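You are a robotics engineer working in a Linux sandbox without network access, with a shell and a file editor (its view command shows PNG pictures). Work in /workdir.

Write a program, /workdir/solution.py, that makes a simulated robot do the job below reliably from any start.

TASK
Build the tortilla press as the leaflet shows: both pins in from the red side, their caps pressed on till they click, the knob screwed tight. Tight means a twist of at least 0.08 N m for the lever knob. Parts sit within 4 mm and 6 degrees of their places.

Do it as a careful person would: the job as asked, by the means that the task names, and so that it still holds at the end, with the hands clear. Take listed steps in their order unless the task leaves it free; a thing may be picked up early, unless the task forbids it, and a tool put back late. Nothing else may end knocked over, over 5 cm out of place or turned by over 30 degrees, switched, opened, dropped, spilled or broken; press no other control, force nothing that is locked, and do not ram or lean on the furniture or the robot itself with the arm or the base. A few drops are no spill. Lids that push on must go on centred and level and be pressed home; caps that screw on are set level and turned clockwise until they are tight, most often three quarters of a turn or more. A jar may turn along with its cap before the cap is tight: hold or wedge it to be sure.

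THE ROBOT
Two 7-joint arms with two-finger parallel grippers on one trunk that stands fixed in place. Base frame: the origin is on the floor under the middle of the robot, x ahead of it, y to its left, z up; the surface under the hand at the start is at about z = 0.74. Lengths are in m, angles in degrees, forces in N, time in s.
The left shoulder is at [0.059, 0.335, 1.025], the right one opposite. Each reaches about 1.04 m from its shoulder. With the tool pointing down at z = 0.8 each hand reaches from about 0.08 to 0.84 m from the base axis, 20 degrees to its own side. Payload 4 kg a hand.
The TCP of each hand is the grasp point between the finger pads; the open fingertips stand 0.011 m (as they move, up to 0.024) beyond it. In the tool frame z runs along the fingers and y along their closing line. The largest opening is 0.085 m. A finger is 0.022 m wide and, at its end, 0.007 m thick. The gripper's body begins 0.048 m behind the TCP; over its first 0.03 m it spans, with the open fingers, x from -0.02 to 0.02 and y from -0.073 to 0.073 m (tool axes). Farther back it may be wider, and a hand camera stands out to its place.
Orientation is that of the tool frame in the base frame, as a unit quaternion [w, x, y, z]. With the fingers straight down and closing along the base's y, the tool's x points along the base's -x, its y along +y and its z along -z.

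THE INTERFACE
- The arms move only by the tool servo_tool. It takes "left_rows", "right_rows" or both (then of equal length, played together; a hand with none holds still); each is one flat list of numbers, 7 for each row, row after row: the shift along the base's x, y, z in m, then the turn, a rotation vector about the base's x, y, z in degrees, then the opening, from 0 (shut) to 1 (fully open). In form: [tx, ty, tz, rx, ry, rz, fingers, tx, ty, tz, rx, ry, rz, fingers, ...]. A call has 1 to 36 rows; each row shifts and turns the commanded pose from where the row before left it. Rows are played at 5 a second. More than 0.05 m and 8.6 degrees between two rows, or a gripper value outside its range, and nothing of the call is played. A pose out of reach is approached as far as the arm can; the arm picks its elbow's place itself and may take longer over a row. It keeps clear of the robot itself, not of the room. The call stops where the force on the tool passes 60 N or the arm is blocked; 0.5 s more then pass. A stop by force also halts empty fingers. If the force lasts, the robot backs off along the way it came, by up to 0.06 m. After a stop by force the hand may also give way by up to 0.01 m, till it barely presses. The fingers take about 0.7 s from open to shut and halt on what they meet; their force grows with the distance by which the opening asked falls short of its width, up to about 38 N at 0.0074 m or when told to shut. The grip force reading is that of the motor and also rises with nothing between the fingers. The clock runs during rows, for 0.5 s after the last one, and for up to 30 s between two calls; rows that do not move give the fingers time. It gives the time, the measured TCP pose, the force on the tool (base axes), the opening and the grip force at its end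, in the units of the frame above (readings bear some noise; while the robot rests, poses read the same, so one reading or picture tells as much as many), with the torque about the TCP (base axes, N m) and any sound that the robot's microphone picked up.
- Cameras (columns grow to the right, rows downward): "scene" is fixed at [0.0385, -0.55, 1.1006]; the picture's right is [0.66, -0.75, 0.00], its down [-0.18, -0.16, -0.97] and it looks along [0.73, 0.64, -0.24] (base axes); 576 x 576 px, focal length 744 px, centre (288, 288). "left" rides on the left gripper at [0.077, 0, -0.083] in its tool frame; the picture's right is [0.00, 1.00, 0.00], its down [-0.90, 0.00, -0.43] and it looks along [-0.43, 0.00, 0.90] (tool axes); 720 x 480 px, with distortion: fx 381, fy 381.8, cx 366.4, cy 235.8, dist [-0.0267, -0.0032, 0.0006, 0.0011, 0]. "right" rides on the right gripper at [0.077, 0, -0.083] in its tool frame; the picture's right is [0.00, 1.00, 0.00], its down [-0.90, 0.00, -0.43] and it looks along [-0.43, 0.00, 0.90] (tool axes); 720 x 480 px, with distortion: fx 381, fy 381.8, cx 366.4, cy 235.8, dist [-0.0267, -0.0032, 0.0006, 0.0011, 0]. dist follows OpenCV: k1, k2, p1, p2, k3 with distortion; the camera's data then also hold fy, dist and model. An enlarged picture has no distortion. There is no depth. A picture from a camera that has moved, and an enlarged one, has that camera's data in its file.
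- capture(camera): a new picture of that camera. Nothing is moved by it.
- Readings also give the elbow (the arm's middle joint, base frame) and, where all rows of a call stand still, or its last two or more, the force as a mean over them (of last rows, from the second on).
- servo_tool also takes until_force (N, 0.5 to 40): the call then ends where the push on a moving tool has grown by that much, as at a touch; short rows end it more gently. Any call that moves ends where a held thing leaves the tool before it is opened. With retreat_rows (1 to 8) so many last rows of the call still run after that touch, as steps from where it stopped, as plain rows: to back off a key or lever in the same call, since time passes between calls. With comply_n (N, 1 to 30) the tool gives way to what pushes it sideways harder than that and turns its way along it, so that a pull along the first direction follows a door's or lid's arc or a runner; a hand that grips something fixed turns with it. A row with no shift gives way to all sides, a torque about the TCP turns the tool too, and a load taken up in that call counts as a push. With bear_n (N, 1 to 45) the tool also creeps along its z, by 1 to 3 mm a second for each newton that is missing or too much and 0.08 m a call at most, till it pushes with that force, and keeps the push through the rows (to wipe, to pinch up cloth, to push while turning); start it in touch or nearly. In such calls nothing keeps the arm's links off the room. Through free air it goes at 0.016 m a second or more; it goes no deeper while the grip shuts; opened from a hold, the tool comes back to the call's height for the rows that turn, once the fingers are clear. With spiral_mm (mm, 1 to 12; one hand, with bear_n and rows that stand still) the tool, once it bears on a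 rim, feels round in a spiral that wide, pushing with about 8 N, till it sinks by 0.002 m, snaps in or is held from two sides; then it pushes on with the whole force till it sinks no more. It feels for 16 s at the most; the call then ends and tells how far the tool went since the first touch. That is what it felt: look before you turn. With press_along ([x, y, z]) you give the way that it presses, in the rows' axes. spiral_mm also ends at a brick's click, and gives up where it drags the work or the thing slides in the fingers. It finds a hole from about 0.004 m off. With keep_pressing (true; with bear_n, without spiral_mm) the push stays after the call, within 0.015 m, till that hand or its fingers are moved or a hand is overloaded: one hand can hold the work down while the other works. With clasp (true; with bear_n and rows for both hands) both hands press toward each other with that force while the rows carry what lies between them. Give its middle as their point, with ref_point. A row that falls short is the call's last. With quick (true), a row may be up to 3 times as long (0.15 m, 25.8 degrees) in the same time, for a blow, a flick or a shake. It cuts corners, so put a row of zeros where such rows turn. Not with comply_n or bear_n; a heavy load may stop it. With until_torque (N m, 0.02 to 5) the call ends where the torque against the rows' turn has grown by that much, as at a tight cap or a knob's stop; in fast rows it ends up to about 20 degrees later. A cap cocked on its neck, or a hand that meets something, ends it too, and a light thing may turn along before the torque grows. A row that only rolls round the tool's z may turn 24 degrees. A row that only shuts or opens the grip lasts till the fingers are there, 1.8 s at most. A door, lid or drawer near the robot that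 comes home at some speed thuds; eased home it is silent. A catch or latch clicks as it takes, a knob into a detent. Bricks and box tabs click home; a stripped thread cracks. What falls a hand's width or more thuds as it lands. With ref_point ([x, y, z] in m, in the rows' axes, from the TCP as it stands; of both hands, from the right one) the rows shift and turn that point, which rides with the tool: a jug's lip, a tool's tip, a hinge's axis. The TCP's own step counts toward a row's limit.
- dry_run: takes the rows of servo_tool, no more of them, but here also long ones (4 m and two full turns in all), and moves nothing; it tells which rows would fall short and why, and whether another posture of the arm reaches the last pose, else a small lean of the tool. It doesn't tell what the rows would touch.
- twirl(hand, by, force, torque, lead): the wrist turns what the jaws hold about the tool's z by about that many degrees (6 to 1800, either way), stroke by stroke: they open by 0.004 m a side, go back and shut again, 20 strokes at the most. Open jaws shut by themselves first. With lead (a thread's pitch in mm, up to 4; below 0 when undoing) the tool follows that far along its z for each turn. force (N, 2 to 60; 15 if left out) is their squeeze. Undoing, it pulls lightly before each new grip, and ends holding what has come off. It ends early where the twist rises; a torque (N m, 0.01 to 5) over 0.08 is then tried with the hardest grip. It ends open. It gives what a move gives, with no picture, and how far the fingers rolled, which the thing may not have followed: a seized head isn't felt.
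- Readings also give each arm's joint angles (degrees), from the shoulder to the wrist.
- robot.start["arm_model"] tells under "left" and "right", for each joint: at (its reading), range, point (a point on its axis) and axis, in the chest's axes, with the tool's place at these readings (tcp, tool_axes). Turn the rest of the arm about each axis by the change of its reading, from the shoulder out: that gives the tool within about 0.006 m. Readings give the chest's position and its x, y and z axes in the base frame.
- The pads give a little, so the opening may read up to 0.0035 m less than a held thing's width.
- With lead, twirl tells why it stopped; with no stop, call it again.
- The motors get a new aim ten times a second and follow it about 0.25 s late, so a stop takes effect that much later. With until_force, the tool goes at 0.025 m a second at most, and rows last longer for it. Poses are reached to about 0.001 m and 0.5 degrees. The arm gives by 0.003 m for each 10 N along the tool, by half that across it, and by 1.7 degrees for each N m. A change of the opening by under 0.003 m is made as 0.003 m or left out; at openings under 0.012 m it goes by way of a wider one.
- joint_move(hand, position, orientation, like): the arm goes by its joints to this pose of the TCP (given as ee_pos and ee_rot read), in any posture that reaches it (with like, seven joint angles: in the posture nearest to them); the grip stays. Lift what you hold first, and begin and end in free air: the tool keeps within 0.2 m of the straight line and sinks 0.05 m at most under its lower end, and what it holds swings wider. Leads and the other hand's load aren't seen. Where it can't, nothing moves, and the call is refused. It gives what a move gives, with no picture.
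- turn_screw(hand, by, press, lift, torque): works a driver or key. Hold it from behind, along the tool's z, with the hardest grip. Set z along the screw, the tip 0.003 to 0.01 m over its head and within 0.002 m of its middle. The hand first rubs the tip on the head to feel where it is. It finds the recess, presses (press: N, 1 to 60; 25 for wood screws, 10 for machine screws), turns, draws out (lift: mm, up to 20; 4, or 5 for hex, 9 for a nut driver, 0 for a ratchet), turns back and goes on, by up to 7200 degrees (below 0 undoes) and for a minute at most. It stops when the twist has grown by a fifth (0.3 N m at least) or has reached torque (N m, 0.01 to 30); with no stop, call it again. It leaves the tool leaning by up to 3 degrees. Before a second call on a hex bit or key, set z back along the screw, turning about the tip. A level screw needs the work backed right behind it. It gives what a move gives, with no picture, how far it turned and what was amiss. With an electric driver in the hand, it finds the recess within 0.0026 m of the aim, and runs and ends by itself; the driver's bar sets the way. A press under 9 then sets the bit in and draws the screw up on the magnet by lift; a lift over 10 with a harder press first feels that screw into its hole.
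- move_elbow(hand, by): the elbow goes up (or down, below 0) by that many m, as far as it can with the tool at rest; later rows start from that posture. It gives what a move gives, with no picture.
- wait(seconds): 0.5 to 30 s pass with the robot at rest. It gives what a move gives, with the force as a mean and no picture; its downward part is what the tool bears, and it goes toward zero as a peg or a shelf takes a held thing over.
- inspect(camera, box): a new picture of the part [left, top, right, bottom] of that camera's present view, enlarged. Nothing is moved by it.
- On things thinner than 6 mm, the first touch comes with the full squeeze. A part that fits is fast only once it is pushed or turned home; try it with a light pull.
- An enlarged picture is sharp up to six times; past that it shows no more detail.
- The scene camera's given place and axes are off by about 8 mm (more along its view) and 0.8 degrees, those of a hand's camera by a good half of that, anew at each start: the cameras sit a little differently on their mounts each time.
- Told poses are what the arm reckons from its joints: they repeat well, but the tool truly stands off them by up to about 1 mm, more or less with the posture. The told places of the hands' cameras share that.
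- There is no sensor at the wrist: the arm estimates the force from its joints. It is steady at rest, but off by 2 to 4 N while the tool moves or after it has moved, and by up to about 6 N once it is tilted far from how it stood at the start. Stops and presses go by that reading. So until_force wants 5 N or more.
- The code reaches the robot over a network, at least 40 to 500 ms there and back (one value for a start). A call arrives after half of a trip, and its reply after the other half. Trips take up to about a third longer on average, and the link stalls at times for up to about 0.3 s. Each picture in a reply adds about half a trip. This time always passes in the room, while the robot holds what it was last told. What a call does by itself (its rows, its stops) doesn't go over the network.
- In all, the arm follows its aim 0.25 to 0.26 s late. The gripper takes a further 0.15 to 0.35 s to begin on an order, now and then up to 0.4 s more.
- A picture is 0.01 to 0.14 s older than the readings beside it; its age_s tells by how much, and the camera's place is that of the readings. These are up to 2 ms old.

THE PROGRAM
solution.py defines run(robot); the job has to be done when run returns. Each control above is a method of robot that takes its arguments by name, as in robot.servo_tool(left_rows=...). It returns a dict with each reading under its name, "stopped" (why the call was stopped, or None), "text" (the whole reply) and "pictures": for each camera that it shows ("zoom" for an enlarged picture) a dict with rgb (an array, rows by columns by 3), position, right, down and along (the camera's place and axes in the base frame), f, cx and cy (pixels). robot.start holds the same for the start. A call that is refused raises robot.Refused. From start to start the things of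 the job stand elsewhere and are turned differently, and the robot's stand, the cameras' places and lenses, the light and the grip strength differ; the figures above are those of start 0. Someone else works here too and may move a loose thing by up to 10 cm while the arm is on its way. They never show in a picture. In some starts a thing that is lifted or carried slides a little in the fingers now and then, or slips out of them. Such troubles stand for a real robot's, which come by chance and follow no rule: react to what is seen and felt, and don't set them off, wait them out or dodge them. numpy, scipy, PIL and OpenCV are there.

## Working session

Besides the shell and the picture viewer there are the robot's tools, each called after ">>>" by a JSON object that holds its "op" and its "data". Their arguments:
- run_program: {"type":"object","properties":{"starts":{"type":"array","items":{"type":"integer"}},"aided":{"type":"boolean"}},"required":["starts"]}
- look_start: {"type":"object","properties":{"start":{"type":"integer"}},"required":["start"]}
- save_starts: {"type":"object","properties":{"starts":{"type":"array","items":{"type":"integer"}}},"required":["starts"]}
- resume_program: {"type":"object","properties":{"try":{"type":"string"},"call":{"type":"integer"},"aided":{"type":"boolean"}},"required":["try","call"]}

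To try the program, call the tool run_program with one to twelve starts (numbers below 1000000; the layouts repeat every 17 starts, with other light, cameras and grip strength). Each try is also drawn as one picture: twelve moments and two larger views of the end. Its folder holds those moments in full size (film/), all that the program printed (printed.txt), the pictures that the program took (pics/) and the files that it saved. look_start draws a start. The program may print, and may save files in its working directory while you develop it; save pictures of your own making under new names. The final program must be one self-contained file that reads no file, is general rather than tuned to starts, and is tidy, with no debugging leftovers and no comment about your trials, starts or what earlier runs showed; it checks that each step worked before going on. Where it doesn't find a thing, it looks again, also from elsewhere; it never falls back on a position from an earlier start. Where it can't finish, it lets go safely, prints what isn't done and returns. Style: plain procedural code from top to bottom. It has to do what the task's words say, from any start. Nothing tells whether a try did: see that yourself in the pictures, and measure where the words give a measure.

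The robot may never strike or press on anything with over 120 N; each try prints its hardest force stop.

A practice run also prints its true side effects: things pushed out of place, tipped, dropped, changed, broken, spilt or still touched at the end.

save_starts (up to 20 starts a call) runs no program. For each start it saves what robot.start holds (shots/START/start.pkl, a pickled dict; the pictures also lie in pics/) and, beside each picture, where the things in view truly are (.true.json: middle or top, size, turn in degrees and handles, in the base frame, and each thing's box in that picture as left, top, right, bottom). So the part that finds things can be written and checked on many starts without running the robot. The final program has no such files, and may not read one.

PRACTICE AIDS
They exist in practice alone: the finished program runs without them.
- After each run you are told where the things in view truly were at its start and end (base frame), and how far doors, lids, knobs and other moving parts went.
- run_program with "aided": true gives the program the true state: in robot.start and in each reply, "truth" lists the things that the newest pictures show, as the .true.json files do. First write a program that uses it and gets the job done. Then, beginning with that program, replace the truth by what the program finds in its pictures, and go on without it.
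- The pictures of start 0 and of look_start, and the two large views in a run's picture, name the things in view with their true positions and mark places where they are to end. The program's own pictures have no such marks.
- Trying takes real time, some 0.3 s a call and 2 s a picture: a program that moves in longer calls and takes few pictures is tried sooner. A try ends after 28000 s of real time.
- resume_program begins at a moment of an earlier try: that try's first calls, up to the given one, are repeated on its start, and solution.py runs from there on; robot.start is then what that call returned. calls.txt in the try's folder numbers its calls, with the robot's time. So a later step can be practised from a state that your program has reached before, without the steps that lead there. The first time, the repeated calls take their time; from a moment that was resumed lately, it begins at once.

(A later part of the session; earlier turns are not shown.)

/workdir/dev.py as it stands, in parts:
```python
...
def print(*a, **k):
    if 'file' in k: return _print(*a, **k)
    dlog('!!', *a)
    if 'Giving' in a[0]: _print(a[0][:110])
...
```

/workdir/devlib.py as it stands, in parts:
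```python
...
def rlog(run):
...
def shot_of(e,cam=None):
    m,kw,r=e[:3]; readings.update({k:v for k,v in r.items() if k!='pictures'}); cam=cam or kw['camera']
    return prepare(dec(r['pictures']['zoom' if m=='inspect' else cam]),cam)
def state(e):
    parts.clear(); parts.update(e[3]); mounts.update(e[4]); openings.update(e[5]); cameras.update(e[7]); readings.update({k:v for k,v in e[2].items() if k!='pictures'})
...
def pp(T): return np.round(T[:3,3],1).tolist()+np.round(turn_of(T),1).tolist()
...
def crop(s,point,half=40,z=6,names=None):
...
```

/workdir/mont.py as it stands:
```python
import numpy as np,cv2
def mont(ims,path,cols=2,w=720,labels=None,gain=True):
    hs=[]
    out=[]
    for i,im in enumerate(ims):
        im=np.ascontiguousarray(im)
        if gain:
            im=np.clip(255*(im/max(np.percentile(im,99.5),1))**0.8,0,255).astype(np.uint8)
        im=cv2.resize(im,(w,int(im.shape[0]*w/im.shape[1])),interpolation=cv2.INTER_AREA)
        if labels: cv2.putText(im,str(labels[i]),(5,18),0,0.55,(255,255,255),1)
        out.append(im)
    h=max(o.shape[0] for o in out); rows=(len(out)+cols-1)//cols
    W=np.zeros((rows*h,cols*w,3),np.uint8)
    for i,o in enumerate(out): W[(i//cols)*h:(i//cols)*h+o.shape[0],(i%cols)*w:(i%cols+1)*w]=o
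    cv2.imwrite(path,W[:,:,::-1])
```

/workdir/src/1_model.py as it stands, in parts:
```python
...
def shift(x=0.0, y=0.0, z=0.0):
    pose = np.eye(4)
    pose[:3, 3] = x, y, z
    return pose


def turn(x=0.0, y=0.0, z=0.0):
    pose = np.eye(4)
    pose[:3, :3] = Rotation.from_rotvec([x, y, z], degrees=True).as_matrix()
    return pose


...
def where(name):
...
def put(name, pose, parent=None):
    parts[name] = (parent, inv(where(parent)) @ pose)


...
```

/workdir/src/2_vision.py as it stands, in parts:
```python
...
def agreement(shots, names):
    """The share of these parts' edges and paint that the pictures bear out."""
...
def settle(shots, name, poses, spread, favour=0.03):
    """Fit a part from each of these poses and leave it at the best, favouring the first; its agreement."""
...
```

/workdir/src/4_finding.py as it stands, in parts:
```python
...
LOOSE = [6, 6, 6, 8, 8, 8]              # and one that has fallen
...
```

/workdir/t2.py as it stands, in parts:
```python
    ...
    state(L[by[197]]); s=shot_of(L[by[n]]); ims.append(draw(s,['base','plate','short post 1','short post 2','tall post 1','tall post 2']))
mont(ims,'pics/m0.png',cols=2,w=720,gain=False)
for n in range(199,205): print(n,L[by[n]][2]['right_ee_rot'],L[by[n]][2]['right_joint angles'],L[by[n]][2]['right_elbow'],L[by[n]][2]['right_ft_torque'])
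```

>>> {"op": "run_program", "data": {"starts": [1,3,4,7,9,16]}}

```text
start 1: the program ran to its end; ended at 1071 s after 428 calls; force stops 0; side effects: none; picture: runs/020_start1/film.png
truly, at the start (base frame, m): press base middle [0.71, 0.07, 0.761], turned -90.0 degrees; short press post middle [0.78, -0.13, 0.785], turned -90.0 degrees; short press post middle [0.725, -0.13, 0.785], turned -90.0 degrees; tall press post middle [0.78, -0.21, 0.8], turned -90.0 degrees; tall press post middle [0.725, -0.21, 0.8], turned -90.0 degrees; press plate middle [0.725, 0.326, 0.772], turned -90.0 degrees; press lever middle [0.59, 0.282, 0.766], turned -90.0 degrees; hinge pin middle [0.61, -0.121, 0.77], turned -90.0 degrees; hinge pin middle [0.61, -0.176, 0.77], turned -90.0 degrees; pin cap middle [0.649, -0.241, 0.768], turned -90.0 degrees; pin cap middle [0.584, -0.241, 0.768], turned -90.0 degrees; lever knob middle [0.58, -0.045, 0.766], turned -90.0 degrees; parts holder middle [0.68, -0.18, 0.76], turned -90.0 degrees; press kit board middle [0.68, 0.07, 0.744], turned -90.0 degrees
truly, at the end (base frame, m): press base middle [0.71, 0.07, 0.761], turned -90.0 degrees; short press post middle [0.731, 0.168, 0.789], turned -90.0 degrees; short press post middle [0.689, 0.168, 0.789], turned -90.0 degrees; tall press post middle [0.731, -0.029, 0.804], turned -90.0 degrees; tall press post middle [0.689, -0.028, 0.804], turned -90.0 degrees; press plate middle [0.71, 0.092, 0.798], turned -90.0 degrees; press lever middle [0.712, 0.084, 0.84], turned -90.0 degrees; hinge pin middle [0.709, 0.168, 0.807], turned -90.0 degrees; hinge pin middle [0.71, -0.029, 0.834], turned -90.0 degrees; pin cap middle [0.75, -0.03, 0.834],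 turned -90.0 degrees; pin cap middle [0.749, 0.168, 0.807], turned -90.0 degrees; lever knob middle [0.713, 0.199, 0.864], turned -90.0 degrees

start 3: the program ran to its end; ended at 892 s after 459 calls; force stops 0; side effects: none; picture: runs/020_start3/film.png
truly, at the start (base frame, m): press base middle [0.708, 0.062, 0.761], turned -90.0 degrees; short press post middle [0.779, -0.138, 0.785], turned -90.0 degrees; short press post middle [0.724, -0.138, 0.785], turned -90.0 degrees; tall press post middle [0.779, -0.218, 0.8], turned -90.0 degrees; tall press post middle [0.724, -0.218, 0.8], turned -90.0 degrees; press plate middle [0.723, 0.318, 0.772], turned -90.0 degrees; press lever middle [0.588, 0.273, 0.766], turned -90.0 degrees; hinge pin middle [0.609, -0.129, 0.77], turned -90.0 degrees; hinge pin middle [0.609, -0.184, 0.77], turned -90.0 degrees; pin cap middle [0.648, -0.249, 0.768], turned -90.0 degrees; pin cap middle [0.583, -0.249, 0.768], turned -90.0 degrees; lever knob middle [0.578, -0.054, 0.766], turned -90.0 degrees; press kit board middle [0.678, 0.062, 0.744], turned -90.0 degrees; parts holder middle [0.679, -0.188, 0.76], turned -90.0 degrees
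truly, at the end (base frame, m): press base middle [0.708, 0.062, 0.761], turned -90.0 degrees; short press post middle [0.729, 0.16, 0.789], turned -90.0 degrees; short press post middle [0.687, 0.16, 0.789], turned -90.0 degrees; tall press post middle [0.73, -0.036, 0.804], turned -90.0 degrees; tall press post middle [0.687, -0.036, 0.804], turned -90.0 degrees; press plate middle [0.708, 0.083, 0.798], turned -90.0 degrees; press lever middle [0.711, 0.077, 0.84], turned -90.0 degrees; hinge pin middle [0.708, 0.16, 0.807], turned -91.0 degrees; hinge pin middle [0.709, -0.037, 0.833], turned -90.0 degrees; pin cap middle [0.749, -0.037, 0.834], turned -90.0 degrees; pin cap middle [0.748, 0.159, 0.807], turned -91.0 degrees; lever knob middle [0.712, 0.192, 0.864], turned -93.0 degrees

start 4: the program ran to its end; ended at 818 s after 387 calls; force stops 0; side effects: none; picture: runs/020_start4/film.png
truly, at the start (base frame, m): press base middle [0.71, 0.07, 0.761], turned -90.0 degrees; short press post middle [0.78, -0.13, 0.785], turned -90.0 degrees; short press post middle [0.725, -0.13, 0.785], turned -90.0 degrees; tall press post middle [0.78, -0.21, 0.8], turned -90.0 degrees; tall press post middle [0.725, -0.21, 0.8], turned -90.0 degrees; press plate middle [0.725, 0.326, 0.772], turned -90.0 degrees; press lever middle [0.59, 0.282, 0.766], turned -90.0 degrees; hinge pin middle [0.61, -0.121, 0.77], turned -90.0 degrees; hinge pin middle [0.61, -0.176, 0.77], turned -90.0 degrees; pin cap middle [0.649, -0.241, 0.768], turned -90.0 degrees; pin cap middle [0.584, -0.241, 0.768], turned -90.0 degrees; lever knob middle [0.58, -0.045, 0.766], turned -90.0 degrees; parts holder middle [0.68, -0.18, 0.76], turned -90.0 degrees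; press kit board middle [0.68, 0.07, 0.744], turned -90.0 degrees
truly, at the end (base frame, m): press base middle [0.71, 0.07, 0.761], turned -90.0 degrees; short press post middle [0.689, 0.168, 0.789], turned -91.0 degrees; tall press post middle [0.731, -0.029, 0.804], turned -90.0 degrees; tall press post middle [0.689, -0.029, 0.804], turned -91.0 degrees; press plate middle [0.71, 0.092, 0.798], turned -90.0 degrees; press lever middle [0.712, 0.084, 0.84], turned -90.0 degrees; hinge pin middle [0.71, 0.168, 0.807], turned -91.0 degrees; hinge pin middle [0.71, -0.03, 0.834], turned -90.0 degrees; pin cap middle [0.75, -0.03, 0.834], turned -90.0 degrees; pin cap middle [0.75, 0.168, 0.807], turned -91.0 degrees; lever knob middle [0.713, 0.199, 0.864], turned -91.0 degrees

start 7: the program ran to its end; ended at 870 s after 391 calls; force stops 0; side effects: none; picture: runs/020_start7/film.png
truly, at the start (base frame, m): press base middle [0.71, 0.07, 0.761], turned -90.0 degrees; short press post middle [0.78, -0.13, 0.785], turned -90.0 degrees; short press post middle [0.725, -0.13, 0.785], turned -90.0 degrees; tall press post middle [0.78, -0.21, 0.8], turned -90.0 degrees; tall press post middle [0.725, -0.21, 0.8], turned -90.0 degrees; press plate middle [0.725, 0.326, 0.772], turned -90.0 degrees; press lever middle [0.59, 0.282, 0.766], turned -90.0 degrees; hinge pin middle [0.61, -0.121, 0.77], turned -90.0 degrees; hinge pin middle [0.61, -0.176, 0.77], turned -90.0 degrees; pin cap middle [0.649, -0.241, 0.768], turned -90.0 degrees; pin cap middle [0.584, -0.241, 0.768], turned -90.0 degrees; lever knob middle [0.58, -0.045, 0.766], turned -90.0 degrees; parts holder middle [0.68, -0.18, 0.76], turned -90.0 degrees; press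 kit board middle [0.68, 0.07, 0.744], turned -90.0 degrees
truly, at the end (base frame, m): press base middle [0.71, 0.07, 0.761], turned -90.0 degrees; short press post middle [0.731, 0.168, 0.789], turned -90.0 degrees; short press post middle [0.689, 0.168, 0.789], turned -90.0 degrees; tall press post middle [0.733, -0.029, 0.805], turned -90.0 degrees; tall press post middle [0.691, -0.029, 0.805], turned -90.0 degrees; press plate middle [0.71, 0.091, 0.798], turned -90.0 degrees; press lever middle [0.713, 0.084, 0.84], turned -90.0 degrees; hinge pin middle [0.709, 0.168, 0.807], turned -90.0 degrees; hinge pin middle [0.713, -0.03, 0.834], turned -90.0 degrees; pin cap middle [0.753, -0.03, 0.834], turned -90.0 degrees; pin cap middle [0.749, 0.167, 0.807], turned -90.0 degrees; lever knob middle [0.713, 0.198, 0.864], turned -89.0 degrees

start 9: the program ran to its end; ended at 2983 s after 822 calls; force stops 0; side effects: none; picture: runs/020_start9/film.png
truly, at the start (base frame, m): press base middle [0.71, 0.07, 0.761], turned -90.0 degrees; short press post middle [0.78, -0.13, 0.785], turned -90.0 degrees; short press post middle [0.725, -0.13, 0.785], turned -90.0 degrees; tall press post middle [0.78, -0.21, 0.8], turned -90.0 degrees; tall press post middle [0.725, -0.21, 0.8], turned -90.0 degrees; press plate middle [0.725, 0.326, 0.772], turned -90.0 degrees; press lever middle [0.59, 0.282, 0.766], turned -90.0 degrees; hinge pin middle [0.61, -0.121, 0.77], turned -90.0 degrees; hinge pin middle [0.61, -0.176, 0.77], turned -90.0 degrees; pin cap middle [0.649, -0.241, 0.768], turned -90.0 degrees; pin cap middle [0.584, -0.241, 0.768], turned -90.0 degrees; lever knob middle [0.58, -0.045, 0.766], turned -90.0 degrees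; press kit board middle [0.68, 0.07, 0.744], turned -90.0 degrees; parts holder middle [0.68, -0.18, 0.76], turned -90.0 degrees
truly, at the end (base frame, m): press base middle [0.71, 0.07, 0.761], turned -90.0 degrees; short press post middle [0.731, 0.168, 0.789], turned -89.0 degrees; short press post middle [0.689, 0.168, 0.789], turned -90.0 degrees; tall press post middle [0.731, -0.028, 0.804], turned -89.0 degrees; tall press post middle [0.725, -0.21, 0.8], turned -90.0 degrees; press plate middle [0.725, 0.327, 0.772], turned -90.0 degrees; press lever middle [0.59, 0.282, 0.766], turned -90.0 degrees; hinge pin middle [0.61, -0.121, 0.77], turned -90.0 degrees; hinge pin middle [0.61, -0.176, 0.77], turned -90.0 degrees; pin cap middle [0.649, -0.241, 0.768], turned -90.0 degrees; pin cap middle [0.584, -0.241, 0.768], turned -90.0 degrees; lever knob middle [0.58, -0.045, 0.766], turned -90.0 degrees
Giving up, as the tall post 2 could not be mounted. Not done: tall post 2, plate, pin 1, cap 1, lever, pin 2,

start 16: the program ran to its end; ended at 3182 s after 1162 calls; force stops 0; side effects: none; picture: runs/020_start16/film.png
truly, at the start (base frame, m): press base middle [0.719, 0.059, 0.761], turned -92.0 degrees; short press post middle [0.783, -0.143, 0.785], turned -92.0 degrees; short press post middle [0.728, -0.141, 0.785], turned -92.0 degrees; tall press post middle [0.78, -0.223, 0.8], turned -92.0 degrees; tall press post middle [0.725, -0.221, 0.8], turned -92.0 degrees; press plate middle [0.741, 0.315, 0.772], turned -92.0 degrees; press lever middle [0.605, 0.274, 0.766], turned -92.0 degrees; hinge pin middle [0.613, -0.129, 0.77], turned -92.0 degrees; hinge pin middle [0.612, -0.184, 0.77], turned -92.0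 degrees; pin cap middle [0.648, -0.25, 0.768], turned -92.0 degrees; pin cap middle [0.583, -0.248, 0.768], turned -92.0 degrees; lever knob middle [0.585, -0.052, 0.766], turned -92.0 degrees; press kit board middle [0.689, 0.06, 0.744], turned -92.0 degrees; parts holder middle [0.681, -0.19, 0.76], turned -92.0 degrees
truly, at the end (base frame, m): press base middle [0.72, 0.058, 0.761], turned -91.0 degrees; short press post middle [0.742, 0.155, 0.789], turned -91.0 degrees; short press post middle [0.7, 0.157, 0.789], turned -91.0 degrees; tall press post middle [0.74, -0.04, 0.804], turned -91.0 degrees; tall press post middle [0.697, -0.04, 0.804], turned -91.0 degrees; press plate middle [0.719, 0.079, 0.798], turned -91.0 degrees; press lever middle [0.723, 0.075, 0.84], turned -92.0 degrees; hinge pin middle [0.721, 0.155, 0.807], turned -92.0 degrees; hinge pin middle [0.708, -0.039, 0.833], turned -91.0 degrees; pin cap middle [0.607, 0.082, 0.758], turned -90.0 degrees; pin cap middle [0.761, 0.154, 0.807], turned -92.0 degrees; lever knob middle [0.585, -0.052, 0.766], turned -92.0 degrees
Giving up, as the cap 2 could not be mounted. Not done: cap 2, knob.
```

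```bash
cd /workdir && cat > ev.sh <<'E'
for d in runs/$1_*; do echo "--- $d"; grep -n "^!!\|INJECT\|held thing\|thud\|Traceback\|REFUSED\|== end\|hunt\|fingers rolled.*stopped" $d/dev.txt | cut -c1-${2:-170} | head -${3:-30}; done
E
sh ev.sh 020
```

```text
--- runs/020_start1
405:  [245] 482s l [590.1, 236.3, 900.7] F[0.2, 2.5, 0.1] w0.0 q[-36, 58, -68, 82, 31, 63, 63] stopped in row 7 (left hand): the held thing left the tool; the commanded p
406:!! Starting afresh, as the lever slipped out of the left hand.
429:    hunt lever 0 True cpu 41
654:  [414] 1032s l [713.3, 201.4, 881.0] F[-0.2, 2.5, -0.2] w45.2 fingers rolled: 322.0 strokes: 5 stopped: the twist at the wrist rose to the torque asked for
656:  [416] 1046s l [712.7, 199.4, 881.7] F[-0.5, 0.9, 0.1] w45.6 fingers rolled: 3.0 strokes: 2 stopped: the twist at the wrist rose to the torque asked for
672:== end 428 cpu 55
--- runs/020_start16
405:  [245] 365s l [603.5, 233.4, 871.6] F[-0.6, -0.2, -0.5] w0.0 q[-34, 62, -68, 80, 35, 63, 64] stopped in row 4 (left hand): the held thing left the tool; the commande
406:!! Starting afresh, as the lever slipped out of the left hand.
429:    hunt lever 0 True cpu 42
461:  [289] 454s l [603.5, 232.4, 897.0] F[-0.5, -1.5, -0.2] w0.0 q[-33, 60, -67, 76, 31, 67, 66] stopped in row 5 (left hand): the held thing left the tool; the commande
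462:!! Starting afresh, as the lever slipped out of the left hand.
487:    hunt lever 0 True cpu 49
712:  REFUSED joint_move it found no way there; nothing moved
776:!! Starting afresh, as the cap 2 is not seen against the press.
808:    hunt cap 2 0 False cpu 92
812:    hunt cap 2 120 False cpu 127
834:    hunt cap 2 0 False cpu 138
838:    hunt cap 2 120 False cpu 170
861:    hunt cap 2 0 False cpu 182
865:    hunt cap 2 120 False cpu 212
886:    hunt cap 2 0 False cpu 222
890:    hunt cap 2 120 False cpu 252
891:!! Starting afresh, as the cap 2 is not found again.
915:    hunt cap 2 0 False cpu 261
919:    hunt cap 2 120 False cpu 286
941:    hunt cap 2 0 False cpu 293
945:    hunt cap 2 120 False cpu 316
968:    hunt cap 2 0 False cpu 324
972:    hunt cap 2 120 False cpu 345
992:    hunt cap 2 0 False cpu 351
996:    hunt cap 2 120 False cpu 372
997:!! Starting afresh, as the cap 2 is not found again.
1021:    hunt cap 2 0 False cpu 379
1025:    hunt cap 2 120 False cpu 401
1047:    hunt cap 2 0 False cpu 407
1051:    hunt cap 2 120 False cpu 430
--- runs/020_start3
255:  [146] 217s l [723.5, 308.3, 877.2] F[0.9, -0.7, 0.5] w0.0 q[-19, 67, -55, 43, 37, 83, 76] stopped in row 3 (left hand): the held thing left the tool; the commanded 
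256:!! Starting afresh, as the plate slipped out of the left hand.
279:    hunt plate 0 True cpu 35
710:  [445] 860s l [710.8, 192.1, 882.1] F[-0.9, 0.3, 0.6] w45.5 fingers rolled: 323.0 strokes: 5 stopped: the twist at the wrist rose to the torque asked for
712:  [447] 873s l [710.8, 192.3, 882.7] F[1.5, -0.7, 0.3] w45.5 fingers rolled: 2.0 strokes: 2 stopped: the twist at the wrist rose to the torque asked for
728:== end 459 cpu 58
--- runs/020_start4
601:  [373] 784s l [714.1, 199.3, 880.8] F[0.6, -0.1, -0.7] w45.6 fingers rolled: 322.0 strokes: 5 stopped: the twist at the wrist rose to the torque asked for
603:  [375] 797s l [711.9, 199.5, 880.5] F[1.1, -0.3, 0.7] w45.6 fingers rolled: 2.0 strokes: 2 stopped: the twist at the wrist rose to the torque asked for
619:== end 387 cpu 46
--- runs/020_start7
608:  [377] 834s l [711.9, 199.4, 881.4] F[-0.9, -1.2, -0.4] w45.2 fingers rolled: 322.0 strokes: 5 stopped: the twist at the wrist rose to the torque asked for
610:  [379] 848s l [712.5, 199.6, 880.0] F[-2.1, -1.5, -0.4] w46.1 fingers rolled: 2.0 strokes: 2 stopped: the twist at the wrist rose to the torque asked for
626:== end 391 cpu 47
--- runs/020_start9
57:  REFUSED joint_move it found no way there; nothing moved
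192:  [109] 191s r [719.8, -208.8, 882.7] F[0.9, -0.1, -0.6] w0.0 q[16, 42, 5, 82, 4, 31, -15] stopped in row 3 (right hand): the held thing left the tool; the commanded 
193:!! Starting afresh, as the tall post 2 slipped out of the right hand.
217:    hunt tall post 2 0 False cpu 33
220:    hunt tall post 2 120 False cpu 85
241:    hunt tall post 2 0 False cpu 100
245:    hunt tall post 2 120 False cpu 156
266:    hunt tall post 2 0 False cpu 168
270:    hunt tall post 2 120 False cpu 222
291:    hunt tall post 2 0 False cpu 237
295:    hunt tall post 2 120 False cpu 286
296:!! Starting afresh, as the tall post 2 is not found again.
320:    hunt tall post 2 0 False cpu 298
324:    hunt tall post 2 120 False cpu 349
345:    hunt tall post 2 0 False cpu 362
348:    hunt tall post 2 120 False cpu 411
369:    hunt tall post 2 0 False cpu 423
373:    hunt tall post 2 120 False cpu 475
394:    hunt tall post 2 0 False cpu 489
398:    hunt tall post 2 120 False cpu 565
399:!! Starting afresh, as the tall post 2 is not found again.
423:    hunt tall post 2 0 False cpu 585
425:    hunt tall post 2 120 False cpu 661
445:    hunt tall post 2 0 False cpu 678
448:    hunt tall post 2 120 False cpu 751
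470:    hunt tall post 2 0 False cpu 768
474:    hunt tall post 2 120 False cpu 842
495:    hunt tall post 2 0 False cpu 862
499:    hunt tall post 2 120 False cpu 930
500:!! Starting afresh, as the tall post 2 is not found again.
```

```bash
cd /workdir && sed -n '640,812p' runs/020_start16/dev.txt | cut -c1-200 | grep -v "capture\|settle base 0.[89]"; sed -n 50,60p runs/020_start9/dev.txt | cut -c1-200
```

```text
    settle pin 2 0.8 off [0.6, 0.5, -0.3, 0.2, 0.1, 0.0]
    is_done pin 2 True
== mount cap 2 after call 402
    plan cap 2 right 20 pick [649.7, -252.1, 788.7] z [ 0.34 -0.01 -0.94] to PLACE z [ 0.34 -0.01 -0.94]
  [403] 627s r [649.7, -251.6, 839.2] F[0.0, 1.2, -1.5] w31.6 q[12, 39, 4, 95, 3, 26, -13]
  [404] inspect right
    settle holder 0.94 at [680.2, -191.9, 748.0, 0.0, -0.0, -0.9]
    settle cap 2 0.92 at [638.8, -252.4, 768.1, 0.9, 90.0, -0.9]
  [405] 628s r [649.5, -252.6, 826.8] F[1.2, 1.4, -1.3] w31.6
  [406] 631s r [649.1, -252.6, 787.9] F[0.3, 1.1, -0.8] w31.6
    feel left 0.9
    settle holder 0.9 at [680.1, -192.4, 748.0, -0.0, 0.0, -0.8]
    settle cap 2 0.86 at [638.6, -252.5, 768.1, 0.4, 89.9, -0.4]
  [408] 632s r [649.3, -252.5, 788.7] F[0.8, 0.8, -0.1] w20.1
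  [409] 634s r [649.6, -252.7, 812.5] F[0.4, 0.9, -2.5] w20.1
  [410] 639s r [784.3, -40.1, 854.4] F[0.8, 1.2, -0.6] w20.1 q[28, 64, 8, 39, 2, 60, -28]
  [411] 640s l [592.8, 93.5, 973.8] F[0.0, -0.1, -1.1] w85.3
  [412] 645s l [736.5, 140.0, 973.3] F[-1.5, -0.7, 0.2] w85.3 q[-33, 83, -80, 60, 5, 55, 85]
  [413] 646s l [737.0, 140.8, 903.7] F[0.2, 0.1, -0.7] w85.3
  [415] inspect right
  [416] inspect left
    settle cap 2 0.91 inhand [-0.6, -0.6, 0.3, 0.0, -0.6, -0.0]
    joint cap 2 inhand [-0.8, -0.8, 0.3, -0.2, -0.3, -0.0] base [717.7, 60.3, 775.1, -0.0, 0.0, -2.1]
  [417] 649s r [779.3, -38.6, 854.5] F[1.3, 0.9, -2.1] w20.1
  [418] inspect right
  [419] inspect left
    settle cap 2 0.86 inhand [-3.8, -1.6, 1.4, -0.2, -0.2, -0.0]
    joint cap 2 inhand [-0.8, -1.4, 0.5, -0.3, -0.6, -0.0] base [717.6, 59.9, 775.2, -0.0, 0.0, -2.0]
  [420] 650s r [773.5, -38.1, 855.0] F[1.7, 0.7, -0.9] w20.1
  [421] 652s l [736.6, 141.9, 974.4] F[-1.9, 0.4, 0.0] w0.0
  [422] 659s l [630.7, -35.2, 973.9] F[0.5, -1.4, -1.6] w0.0 q[43, 41, -12, 104, -66, -56, 39]
  [423] 660s l [630.3, -35.4, 835.8] F[0.6, -0.2, -0.9] w0.0
  [424] 662s l [643.8, -34.9, 835.8] F[-0.1, -0.2, -0.1] w0.0
    feel left 0.7
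  [425] 662s l [644.0, -35.8, 836.1] F[-0.7, -0.6, -0.3] w0.0 r [771.5, -38.6, 855.3] F[0.8, 1.2, -1.4] w20.1
  [426] 663s l [644.0, -34.6, 835.7] F[0.3, -1.1, -0.5] w0.0 r [769.4, -38.0, 854.6] F[0.5, 1.0, -1.7] w20.1
  [427] 664s l [644.0, -34.7, 835.9] F[0.1, -1.1, -0.4] w0.0 r [767.2, -37.3, 854.7] F[1.8, 0.6, -2.0] w20.1
  [428] 665s l [644.0, -34.7, 835.8] F[0.2, -1.2, -0.5] w0.0 r [765.3, -37.6, 854.9] F[1.9, 0.8, -0.7] w20.1
  [429] 666s l [642.6, -35.1, 835.7] F[0.0, -0.7, -0.6] w0.0 r [763.6, -37.9, 855.7] F[1.2, 0.7, -1.3] w20.1
  [430] 666s l [644.2, -34.8, 836.2] F[-1.1, -0.8, -2.1] w0.0 r [761.0, -37.3, 854.6] F[1.1, 1.0, -0.5] w20.1
  [431] 667s l [644.3, -35.1, 835.0] F[0.1, -1.0, -2.9] w0.0 r [759.2, -37.7, 854.9] F[2.2, 0.8, -1.2] w20.1
  [432] 668s l [643.1, -35.1, 836.0] F[-0.3, -1.3, -1.0] w0.0 r [757.4, -37.0, 855.5] F[1.0, 0.9, -1.9] w20.1
  [433] 669s l [644.1, -35.2, 836.0] F[-1.4, -1.3, -0.4] w0.0 r [755.6, -37.3, 854.8] F[2.3, 1.1, -1.4] w19.5
  [434] 669s l [643.2, -35.2, 836.1] F[-2.9, -0.4, -0.4] w0.0 r [754.7, -38.3, 854.8] F[4.6, 1.3, -1.6] w19.5
  [435] 670s l [642.4, -34.4, 835.9] F[-4.3, -0.7, 0.1] w0.0 r [753.7, -37.7, 855.0] F[5.9, 1.3, -1.8] w19.5
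  [436] 671s l [641.8, -35.7, 835.4] F[-7.1, -0.2, -0.6] w0.0 r [753.0, -38.2, 856.1] F[8.4, 1.1, -2.5] w19.5
  [437] 672s l [642.0, -35.7, 835.3] F[-10.0, -0.4, 0.5] w0.0 r [753.0, -38.3, 856.4] F[11.8, 0.4, -2.8] w19.5
  [438] 673s l [642.3, -35.7, 835.5] F[-14.7, 0.6, 0.4] w0.0 r [753.2, -38.0, 855.6] F[14.4, 0.4, -2.5] w19.5
  [439] 673s l [641.9, -35.8, 835.5] F[-17.3, 0.3, 2.0] w0.0 r [752.7, -38.4, 856.1] F[18.9, 1.2, -2.3] w19.5
  [440] 674s l [642.1, -35.9, 835.3] F[-19.2, -0.5, 2.2] w0.0 r [752.4, -37.0, 856.5] F[21.8, 0.4, -1.7] w19.5
  [441] 675s l [641.9, -35.5, 835.6] F[-20.4, -0.2, 2.0] w0.0 r [752.5, -37.8, 855.9] F[23.7, 0.8, -1.0] w19.5
  [442] 676s l [642.0, -35.2, 835.4] F[-24.3, 0.8, 2.3] w0.0 r [751.6, -38.5, 855.6] F[25.3, 0.3, -1.9] w19.5 heard: snap
  [443] 678s l [641.4, -35.4, 835.9] F[-1.0, -0.8, -1.6] w0.0 r [751.6, -39.3, 855.6] F[3.3, 2.0, -1.0] w19.5
  [444] 678s l [617.7, -34.4, 836.0] F[0.5, -1.1, -1.2] w0.0
  [445] 680s r [751.4, -37.7, 855.6] F[3.1, 1.4, -0.4] w31.6
  [446] 681s r [751.0, -37.4, 900.0] F[0.6, 0.6, -1.9] w31.9
  [447] 686s r [419.8, -499.7, 999.9] F[1.5, 0.8, -1.5] w31.9 q[-23, 0, 17, 124, -33, 36, 63]
  [448] 687s l [617.6, -34.9, 974.7] F[-0.1, -1.4, -2.2] w85.3
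  [449] 694s l [720.0, 140.9, 975.0] F[-1.2, -1.4, 0.3] w85.3 q[-36, 82, -79, 65, 3, 52, 86]
  [450] 695s l [720.5, 140.7, 904.8] F[-0.9, -0.1, 0.6] w85.3
  [451] inspect right
  [452] inspect left
    settle cap 2 0.72 off [-0.7, -1.1, -2.0, 5.8, 0.1, -0.1]
    is_done cap 2 False
    plan cap 2 right 20 pick [753.4, -35.3, 855.0] z [ 0.31 -0.24 -0.92] to PLACE z [ 0.34 -0.01 -0.94]
  [453] 697s r [419.8, -499.7, 999.9] F[1.7, 1.1, -1.2] w31.9
  REFUSED joint_move it found no way there; nothing moved
  [454] 702s r [744.1, -39.5, 1000.0] F[1.4, 1.2, -1.7] w31.9 q[32, 68, 21, 3, 1, 99, -31] right hand out of reach, approached as far as the arm can: row 15 (row 15: joint 4 at its end (1 is at the sh
  [455] 703s r [753.7, -24.6, 902.6] F[0.8, 1.3, -2.3] w31.9
  [456] inspect right
    settle base 0.69 at [716.8, 60.7, 774.1, -0.0, -0.0, -1.7]
    settle cap 2 0.86 off [-0.7, -1.6, -3.5, 1.8, -0.0, 0.0]
  [457] 704s r [752.3, -26.5, 893.1] F[-0.5, 2.4, -1.4] w31.9
  [458] 707s r [752.7, -36.0, 855.0] F[1.2, 2.5, -0.6] w31.9
    feel left 0.5
    settle cap 2 0.91 off [-0.6, -0.7, -3.9, 1.3, -0.1, 0.0]
  [460] 708s r [752.7, -36.1, 854.5] F[1.4, 2.4, -1.0] w19.5
  [461] 710s l [720.2, 140.4, 965.3] F[-1.0, 0.9, 0.3] w0.0
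  [462] 718s l [630.2, -35.7, 965.1] F[0.1, -0.7, -2.1] w0.0 q[42, 42, -14, 104, -66, -57, 38]
  [463] 720s l [629.2, -35.0, 834.4] F[2.2, -1.7, -2.2] w0.0
  [464] 721s l [642.1, -35.5, 834.6] F[-3.2, -0.8, -1.9] w0.0
    feel left 0.9
  [465] 722s l [641.6, -35.6, 834.5] F[-3.1, -1.3, -1.2] w0.0 r [752.2, -35.9, 855.1] F[4.0, 1.3, -1.8] w19.5
  [466] 722s l [641.3, -35.9, 834.4] F[-4.4, -1.3, -1.2] w0.0 r [751.7, -36.4, 855.2] F[7.1, 2.6, -1.6] w19.5
  [467] 723s l [640.7, -36.4, 834.8] F[-6.9, -1.1, -0.4] w0.0 r [751.3, -36.7, 855.4] F[11.2, 2.2, -2.5] w19.5
  [468] 724s l [640.6, -36.4, 834.6] F[-8.2, -0.6, -0.1] w0.0 r [751.0, -36.8, 855.5] F[13.8, 2.4, -2.5] w19.5
  [469] 725s l [640.6, -36.7, 834.8] F[-12.0, -0.1, -0.7] w0.0 r [750.9, -36.8, 855.6] F[18.0, 1.4, -2.0] w19.5
  [470] 726s l [640.4, -36.4, 834.8] F[-15.0, -0.2, -0.2] w0.0 r [750.7, -36.9, 855.5] F[20.8, 1.0, -1.2] w19.5
  [471] 726s l [640.2, -36.3, 834.5] F[-16.8, -0.6, 1.3] w0.0 r [750.4, -36.8, 855.6] F[23.0, 0.8, -1.2] w19.5
  [472] 727s l [640.2, -36.2, 834.4] F[-20.6, 0.3, 2.2] w0.0 r [750.2, -37.0, 856.0] F[26.3, 0.9, -0.8] w19.5
  [473] 728s l [640.4, -36.1, 833.7] F[-24.6, 0.7, 2.8] w0.0 r [750.6, -36.7, 856.4] F[27.8, -0.2, -0.5] w19.5
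  [474] 729s l [640.2, -36.0, 833.7] F[-27.5, 1.2, 2.9] w0.0 r [750.4, -36.7, 856.5] F[31.3, -0.2, -0.2] w19.5
  [475] 730s l [640.1, -36.2, 833.5] F[-30.0, 0.7, 2.5] w0.0 r [750.1, -36.8, 856.6] F[34.7, -0.7, 1.5] w19.5
  [476] 731s l [640.1, -36.2, 833.7] F[-32.7, 0.1, 0.0] w0.0 r [749.8, -36.5, 856.7] F[37.4, -0.5, 2.6] w19.5
  [477] 731s l [640.7, -36.2, 833.8] F[-34.5, -0.1, 0.1] w0.0 r [750.0, -36.0, 856.3] F[37.6, -1.8, 3.9] w19.2
  [478] 732s l [642.1, -35.4, 834.0] F[-34.8, 1.1, 1.3] w0.0 r [751.1, -35.2, 855.3] F[38.1, -2.0, 2.9] w19.2
  [479] 733s l [642.0, -35.0, 835.0] F[-35.5, 0.7, 0.6] w0.0 r [750.8, -34.1, 854.7] F[37.8, -2.7, 2.7] w19.2
  [480] 734s l [642.2, -34.6, 835.0] F[-33.6, 1.2, 1.0] w0.0 r [751.0, -34.2, 854.4] F[37.0, -1.7, 2.3] w19.2
  [481] 734s l [642.4, -35.3, 834.6] F[-35.0, 2.0, 2.3] w0.0 r [751.0, -34.8, 854.2] F[37.9, -1.5, 1.8] w19.2
  [482] 735s l [642.5, -35.6, 835.0] F[-34.7, 1.8, 1.8] w0.0 r [751.2, -34.8, 854.0] F[37.1, -2.0, 1.0] w19.2
  [483] 736s l [641.8, -35.6, 835.7] F[-1.4, -1.1, -1.9] w0.0 r [751.7, -35.7, 854.4] F[1.8, 1.2, -0.4] w19.2 stops so far: 1 stopped in row 1 (right hand): the arm was blocked (hand on something outs
  [484] 737s l [617.5, -34.4, 835.4] F[-0.5, 0.1, -2.8] w0.0 stops so far: 1
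  [485] 739s r [783.6, -39.3, 855.1] F[1.0, 1.9, -2.3] w19.2 heard: pop stops so far: 1
  [486] 740s l [616.9, -34.7, 973.3] F[1.0, -2.2, -1.3] w85.3 stops so far: 1
  [487] 748s l [735.5, 141.5, 974.0] F[-1.4, 0.0, -0.4] w85.3 q[-34, 83, -79, 60, 4, 54, 86] stops so far: 1
  [488] 749s l [735.6, 142.0, 903.2] F[-0.8, 0.7, 0.5] w85.3 stops so far: 1
    settle base 0.37 at [717.1, 60.6, 774.1, -0.0, -0.0, -2.7]
    settle base 0.61 at [719.4, 59.3, 774.0, -0.0, 0.0, -1.2]
  [490] 753s l [705.4, 133.5, 904.0] F[-0.3, -0.9, 0.7] w85.3 stops so far: 1
    settle base 0.64 at [717.2, 59.2, 774.0, 0.0, -0.0, -0.6]
  [492] inspect right
  [493] inspect left
    settle base 0.0 at [717.5, 59.1, 774.0, 0.0, -0.0, -0.3]
    settle base 0.0 at [720.4, 59.0, 774.0, -0.0, 0.0, -1.0]
  [494] 757s l [737.5, 141.2, 903.3] F[-1.8, 0.1, 0.2] w85.3 stops so far: 1
    settle base 0.54 at [718.6, 59.3, 774.1, -0.0, -0.0, -0.9]
    settle base 0.61 at [718.8, 59.2, 774.1, -0.0, -0.0, -0.9]
    settle base 0.58 at [718.7, 59.1, 774.0, -0.0, -0.0, -0.9]
  [496] 768s l [706.5, 132.8, 903.5] F[-1.3, 1.4, -0.3] w85.3 stops so far: 1
    settle base 0.65 at [717.5, 59.3, 774.1, -0.0, -0.0, -0.6]
  [498] inspect right
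  [499] inspect left
    settle base 0.0 at [718.2, 58.8, 774.0, -0.0, -0.0, -0.7]
    settle base 0.0 at [718.6, 58.8, 774.0, -0.0, -0.0, -1.0]
!! Starting afresh, as the cap 2 is not seen against the press.
  [500] 771s l [706.2, 132.9, 933.4] F[-1.1, 0.5, -0.6] w85.3 stops so far: 1
  [501] 772s l [706.6, 133.1, 1000.4] F[-1.2, -0.6, -0.5] w85.3 stops so far: 1
  [502] 776s l [419.3, 500.0, 1000.2] F[0.4, -0.6, -1.5] w85.3 q[-52, 1, -12, 123, -33, 36, 64] stops so far: 1
  [503] 778s l [420.7, 500.0, 1000.2] F[0.0, -1.6, -2.3] w85.3 stops so far: 1
  [504] 783s r [599.3, 83.1, 808.7] F[0.6, 2.2, -1.6] w19.2 q[52, 54, 16, 71, 1, 41, -44] stops so far: 1
    settle cap 2 0.8 inhand [6.0, 0.0, -4.2, -0.0, 15.6, 0.0]
  [506] 784s r [596.5, 82.9, 804.1] F[1.8, 1.2, -2.5] w19.2 stops so far: 1
  [507] 786s r [596.4, 83.7, 786.3] F[0.5, 1.1, -1.6] w19.2 stops so far: 1
    feel left 0.7
  [508] 787s r [596.4, 83.5, 787.3] F[0.3, 1.7, -1.8] w31.6 stops so far: 1
  [509] 788s r [595.6, 83.1, 832.3] F[1.7, 2.0, -3.0] w31.6 stops so far: 1
  [510] 793s r [420.2, -499.6, 999.6] F[0.9, 2.0, -2.9] w31.6 q[56, -16, 83, 125, 2, 31, 29] stops so far: 1
  [511] 797s l [512.4, 83.5, 955.1] F[-0.1, -1.2, 0.0] w85.3 q[22, 22, -23, 109, 49, 38, -78] stops so far: 1
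  [513] 798s l [512.5, 84.0, 955.4] F[0.4, -1.1, 0.1] w85.3 stops so far: 1
  [514] 807s l [541.0, 241.7, 954.6] F[-0.9, -0.7, -0.1] w85.3 q[-64, 64, -75, 108, 1, 32, 82] stops so far: 1
  [515] 808s l [540.7, 240.7, 887.6] F[0.0, 0.0, 0.2] w85.3 stops so far: 1
  [517] 810s l [540.9, 240.5, 1000.9] F[-2.3, 0.0, -0.8] w85.3 stops so far: 1
  [518] 813s l [419.8, 499.9, 1000.1] F[0.6, -1.9, -1.6] w85.3 q[-52, 1, -12, 123, -32, 36, 63] stops so far: 1
  [519] 814s l [420.0, 500.1, 1000.1] F[0.5, -0.5, -0.6] w85.3 stops so far: 1
  [520] 816s r [421.4, -498.8, 999.7] F[0.2, 1.2, -2.3] w85.3 stops so far: 1
  [521] 823s r [483.9, -52.3, 999.2] F[2.2, -1.3, -2.1] w85.3 q[-25, 30, -51, 139, 22, -37, 14] stops so far: 1
  [522] 824s r [484.1, -53.3, 868.3] F[1.8, -0.5, -0.7] w85.3 stops so far: 1
    settle base 0.69 at [719.6, 58.3, 773.7, -0.0, -0.0, -1.0]
    settle holder 0.73 at [681.5, -192.0, 747.8, -0.0, 0.0, -0.8]
    settle cap 2 0.64 at [607.6, 82.1, 744.9, 0.3, -4.2, 33.3]
    settle cap 2 0.6 at [608.1, 89.2, 747.3, 24.9, 36.3, -125.4]
    settle cap 2 0.63 at [605.0, 82.0, 761.7, 178.3, -7.7, 16.1]
    hunt cap 2 0 False cpu 92
    settle cap 2 0.62 at [607.9, 82.5, 745.1, 10.4, 2.4, -150.4]
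    settle cap 2 0.67 at [607.6, 82.0, 745.1, -7.0, -3.4, 146.1]
    settle cap 2 0.63 at [605.2, 82.0, 761.7, -113.3, 130.2, -10.3]
    hunt cap 2 120 False cpu 127
    settle holder 0.84 at [680.6, -179.0, 747.9, -0.0, 0.0, -0.0]
    settle plate 0.8 at [725.7, 310.1, 748.0, -0.0, 0.0, -0.2]
    settle lever 0.85 at [591.1, 281.6, 747.9, 0.0, 0.0, 0.1]
    settle knob 0.81 at [581.4, -45.3, 748.1, -0.0, -0.0, 0.0]
== mount short post 1 after call 32
    plan short post 1 right 32 pick [773.4, -128.9, 812.3] z [ 0.61  0.   -0.79] to PLACE z [ 0.62  0.   -0.79]
  [33] 84s r [708.7, -54.2, 932.3] F[1.1, 0.8, -0.6] w44.4
  REFUSED joint_move it found no way there; nothing moved
  [34] 87s r [773.4, -128.3, 932.0] F[0.6, -0.5, -0.1] w44.4 q[23, 43, 4, 77, 21, 26, -37]
  [35] 89s r [772.8, -128.4, 861.9] F[1.6, -0.3, 0.3] w44.4
  [36] inspect right
```

```bash
cd /workdir && cat > t_h.py <<'E'
from devlib import *
L=rlog('020_start16'); by={e[6]:e for e in L}; name='cap 2'
shots=[]
for n in (512,516,523):
    state(by[n]); shots.append(shot_of(by[n]))
state(by[524])
put(name,shift(598,82,758)@turn(y=90))
print(settle(shots,name,[where(name)],LOOSE),pp(where(name)),[round(agreement([s],[name]),2) for s in shots],[round(s['grain'],3) for s in shots])
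mont([crop(s,(607,82,758),names=[name]) for s in shots],'pics/m0.png',cols=3,w=480,gain=False)
E
python t_h.py
```

```text
0.5694444444444444 [597.4, 81.4, 757.8, -2.1, 88.1, 2.1] [0.62, 0.51, 0.56] [0.02, 0.023, 0.022]
```

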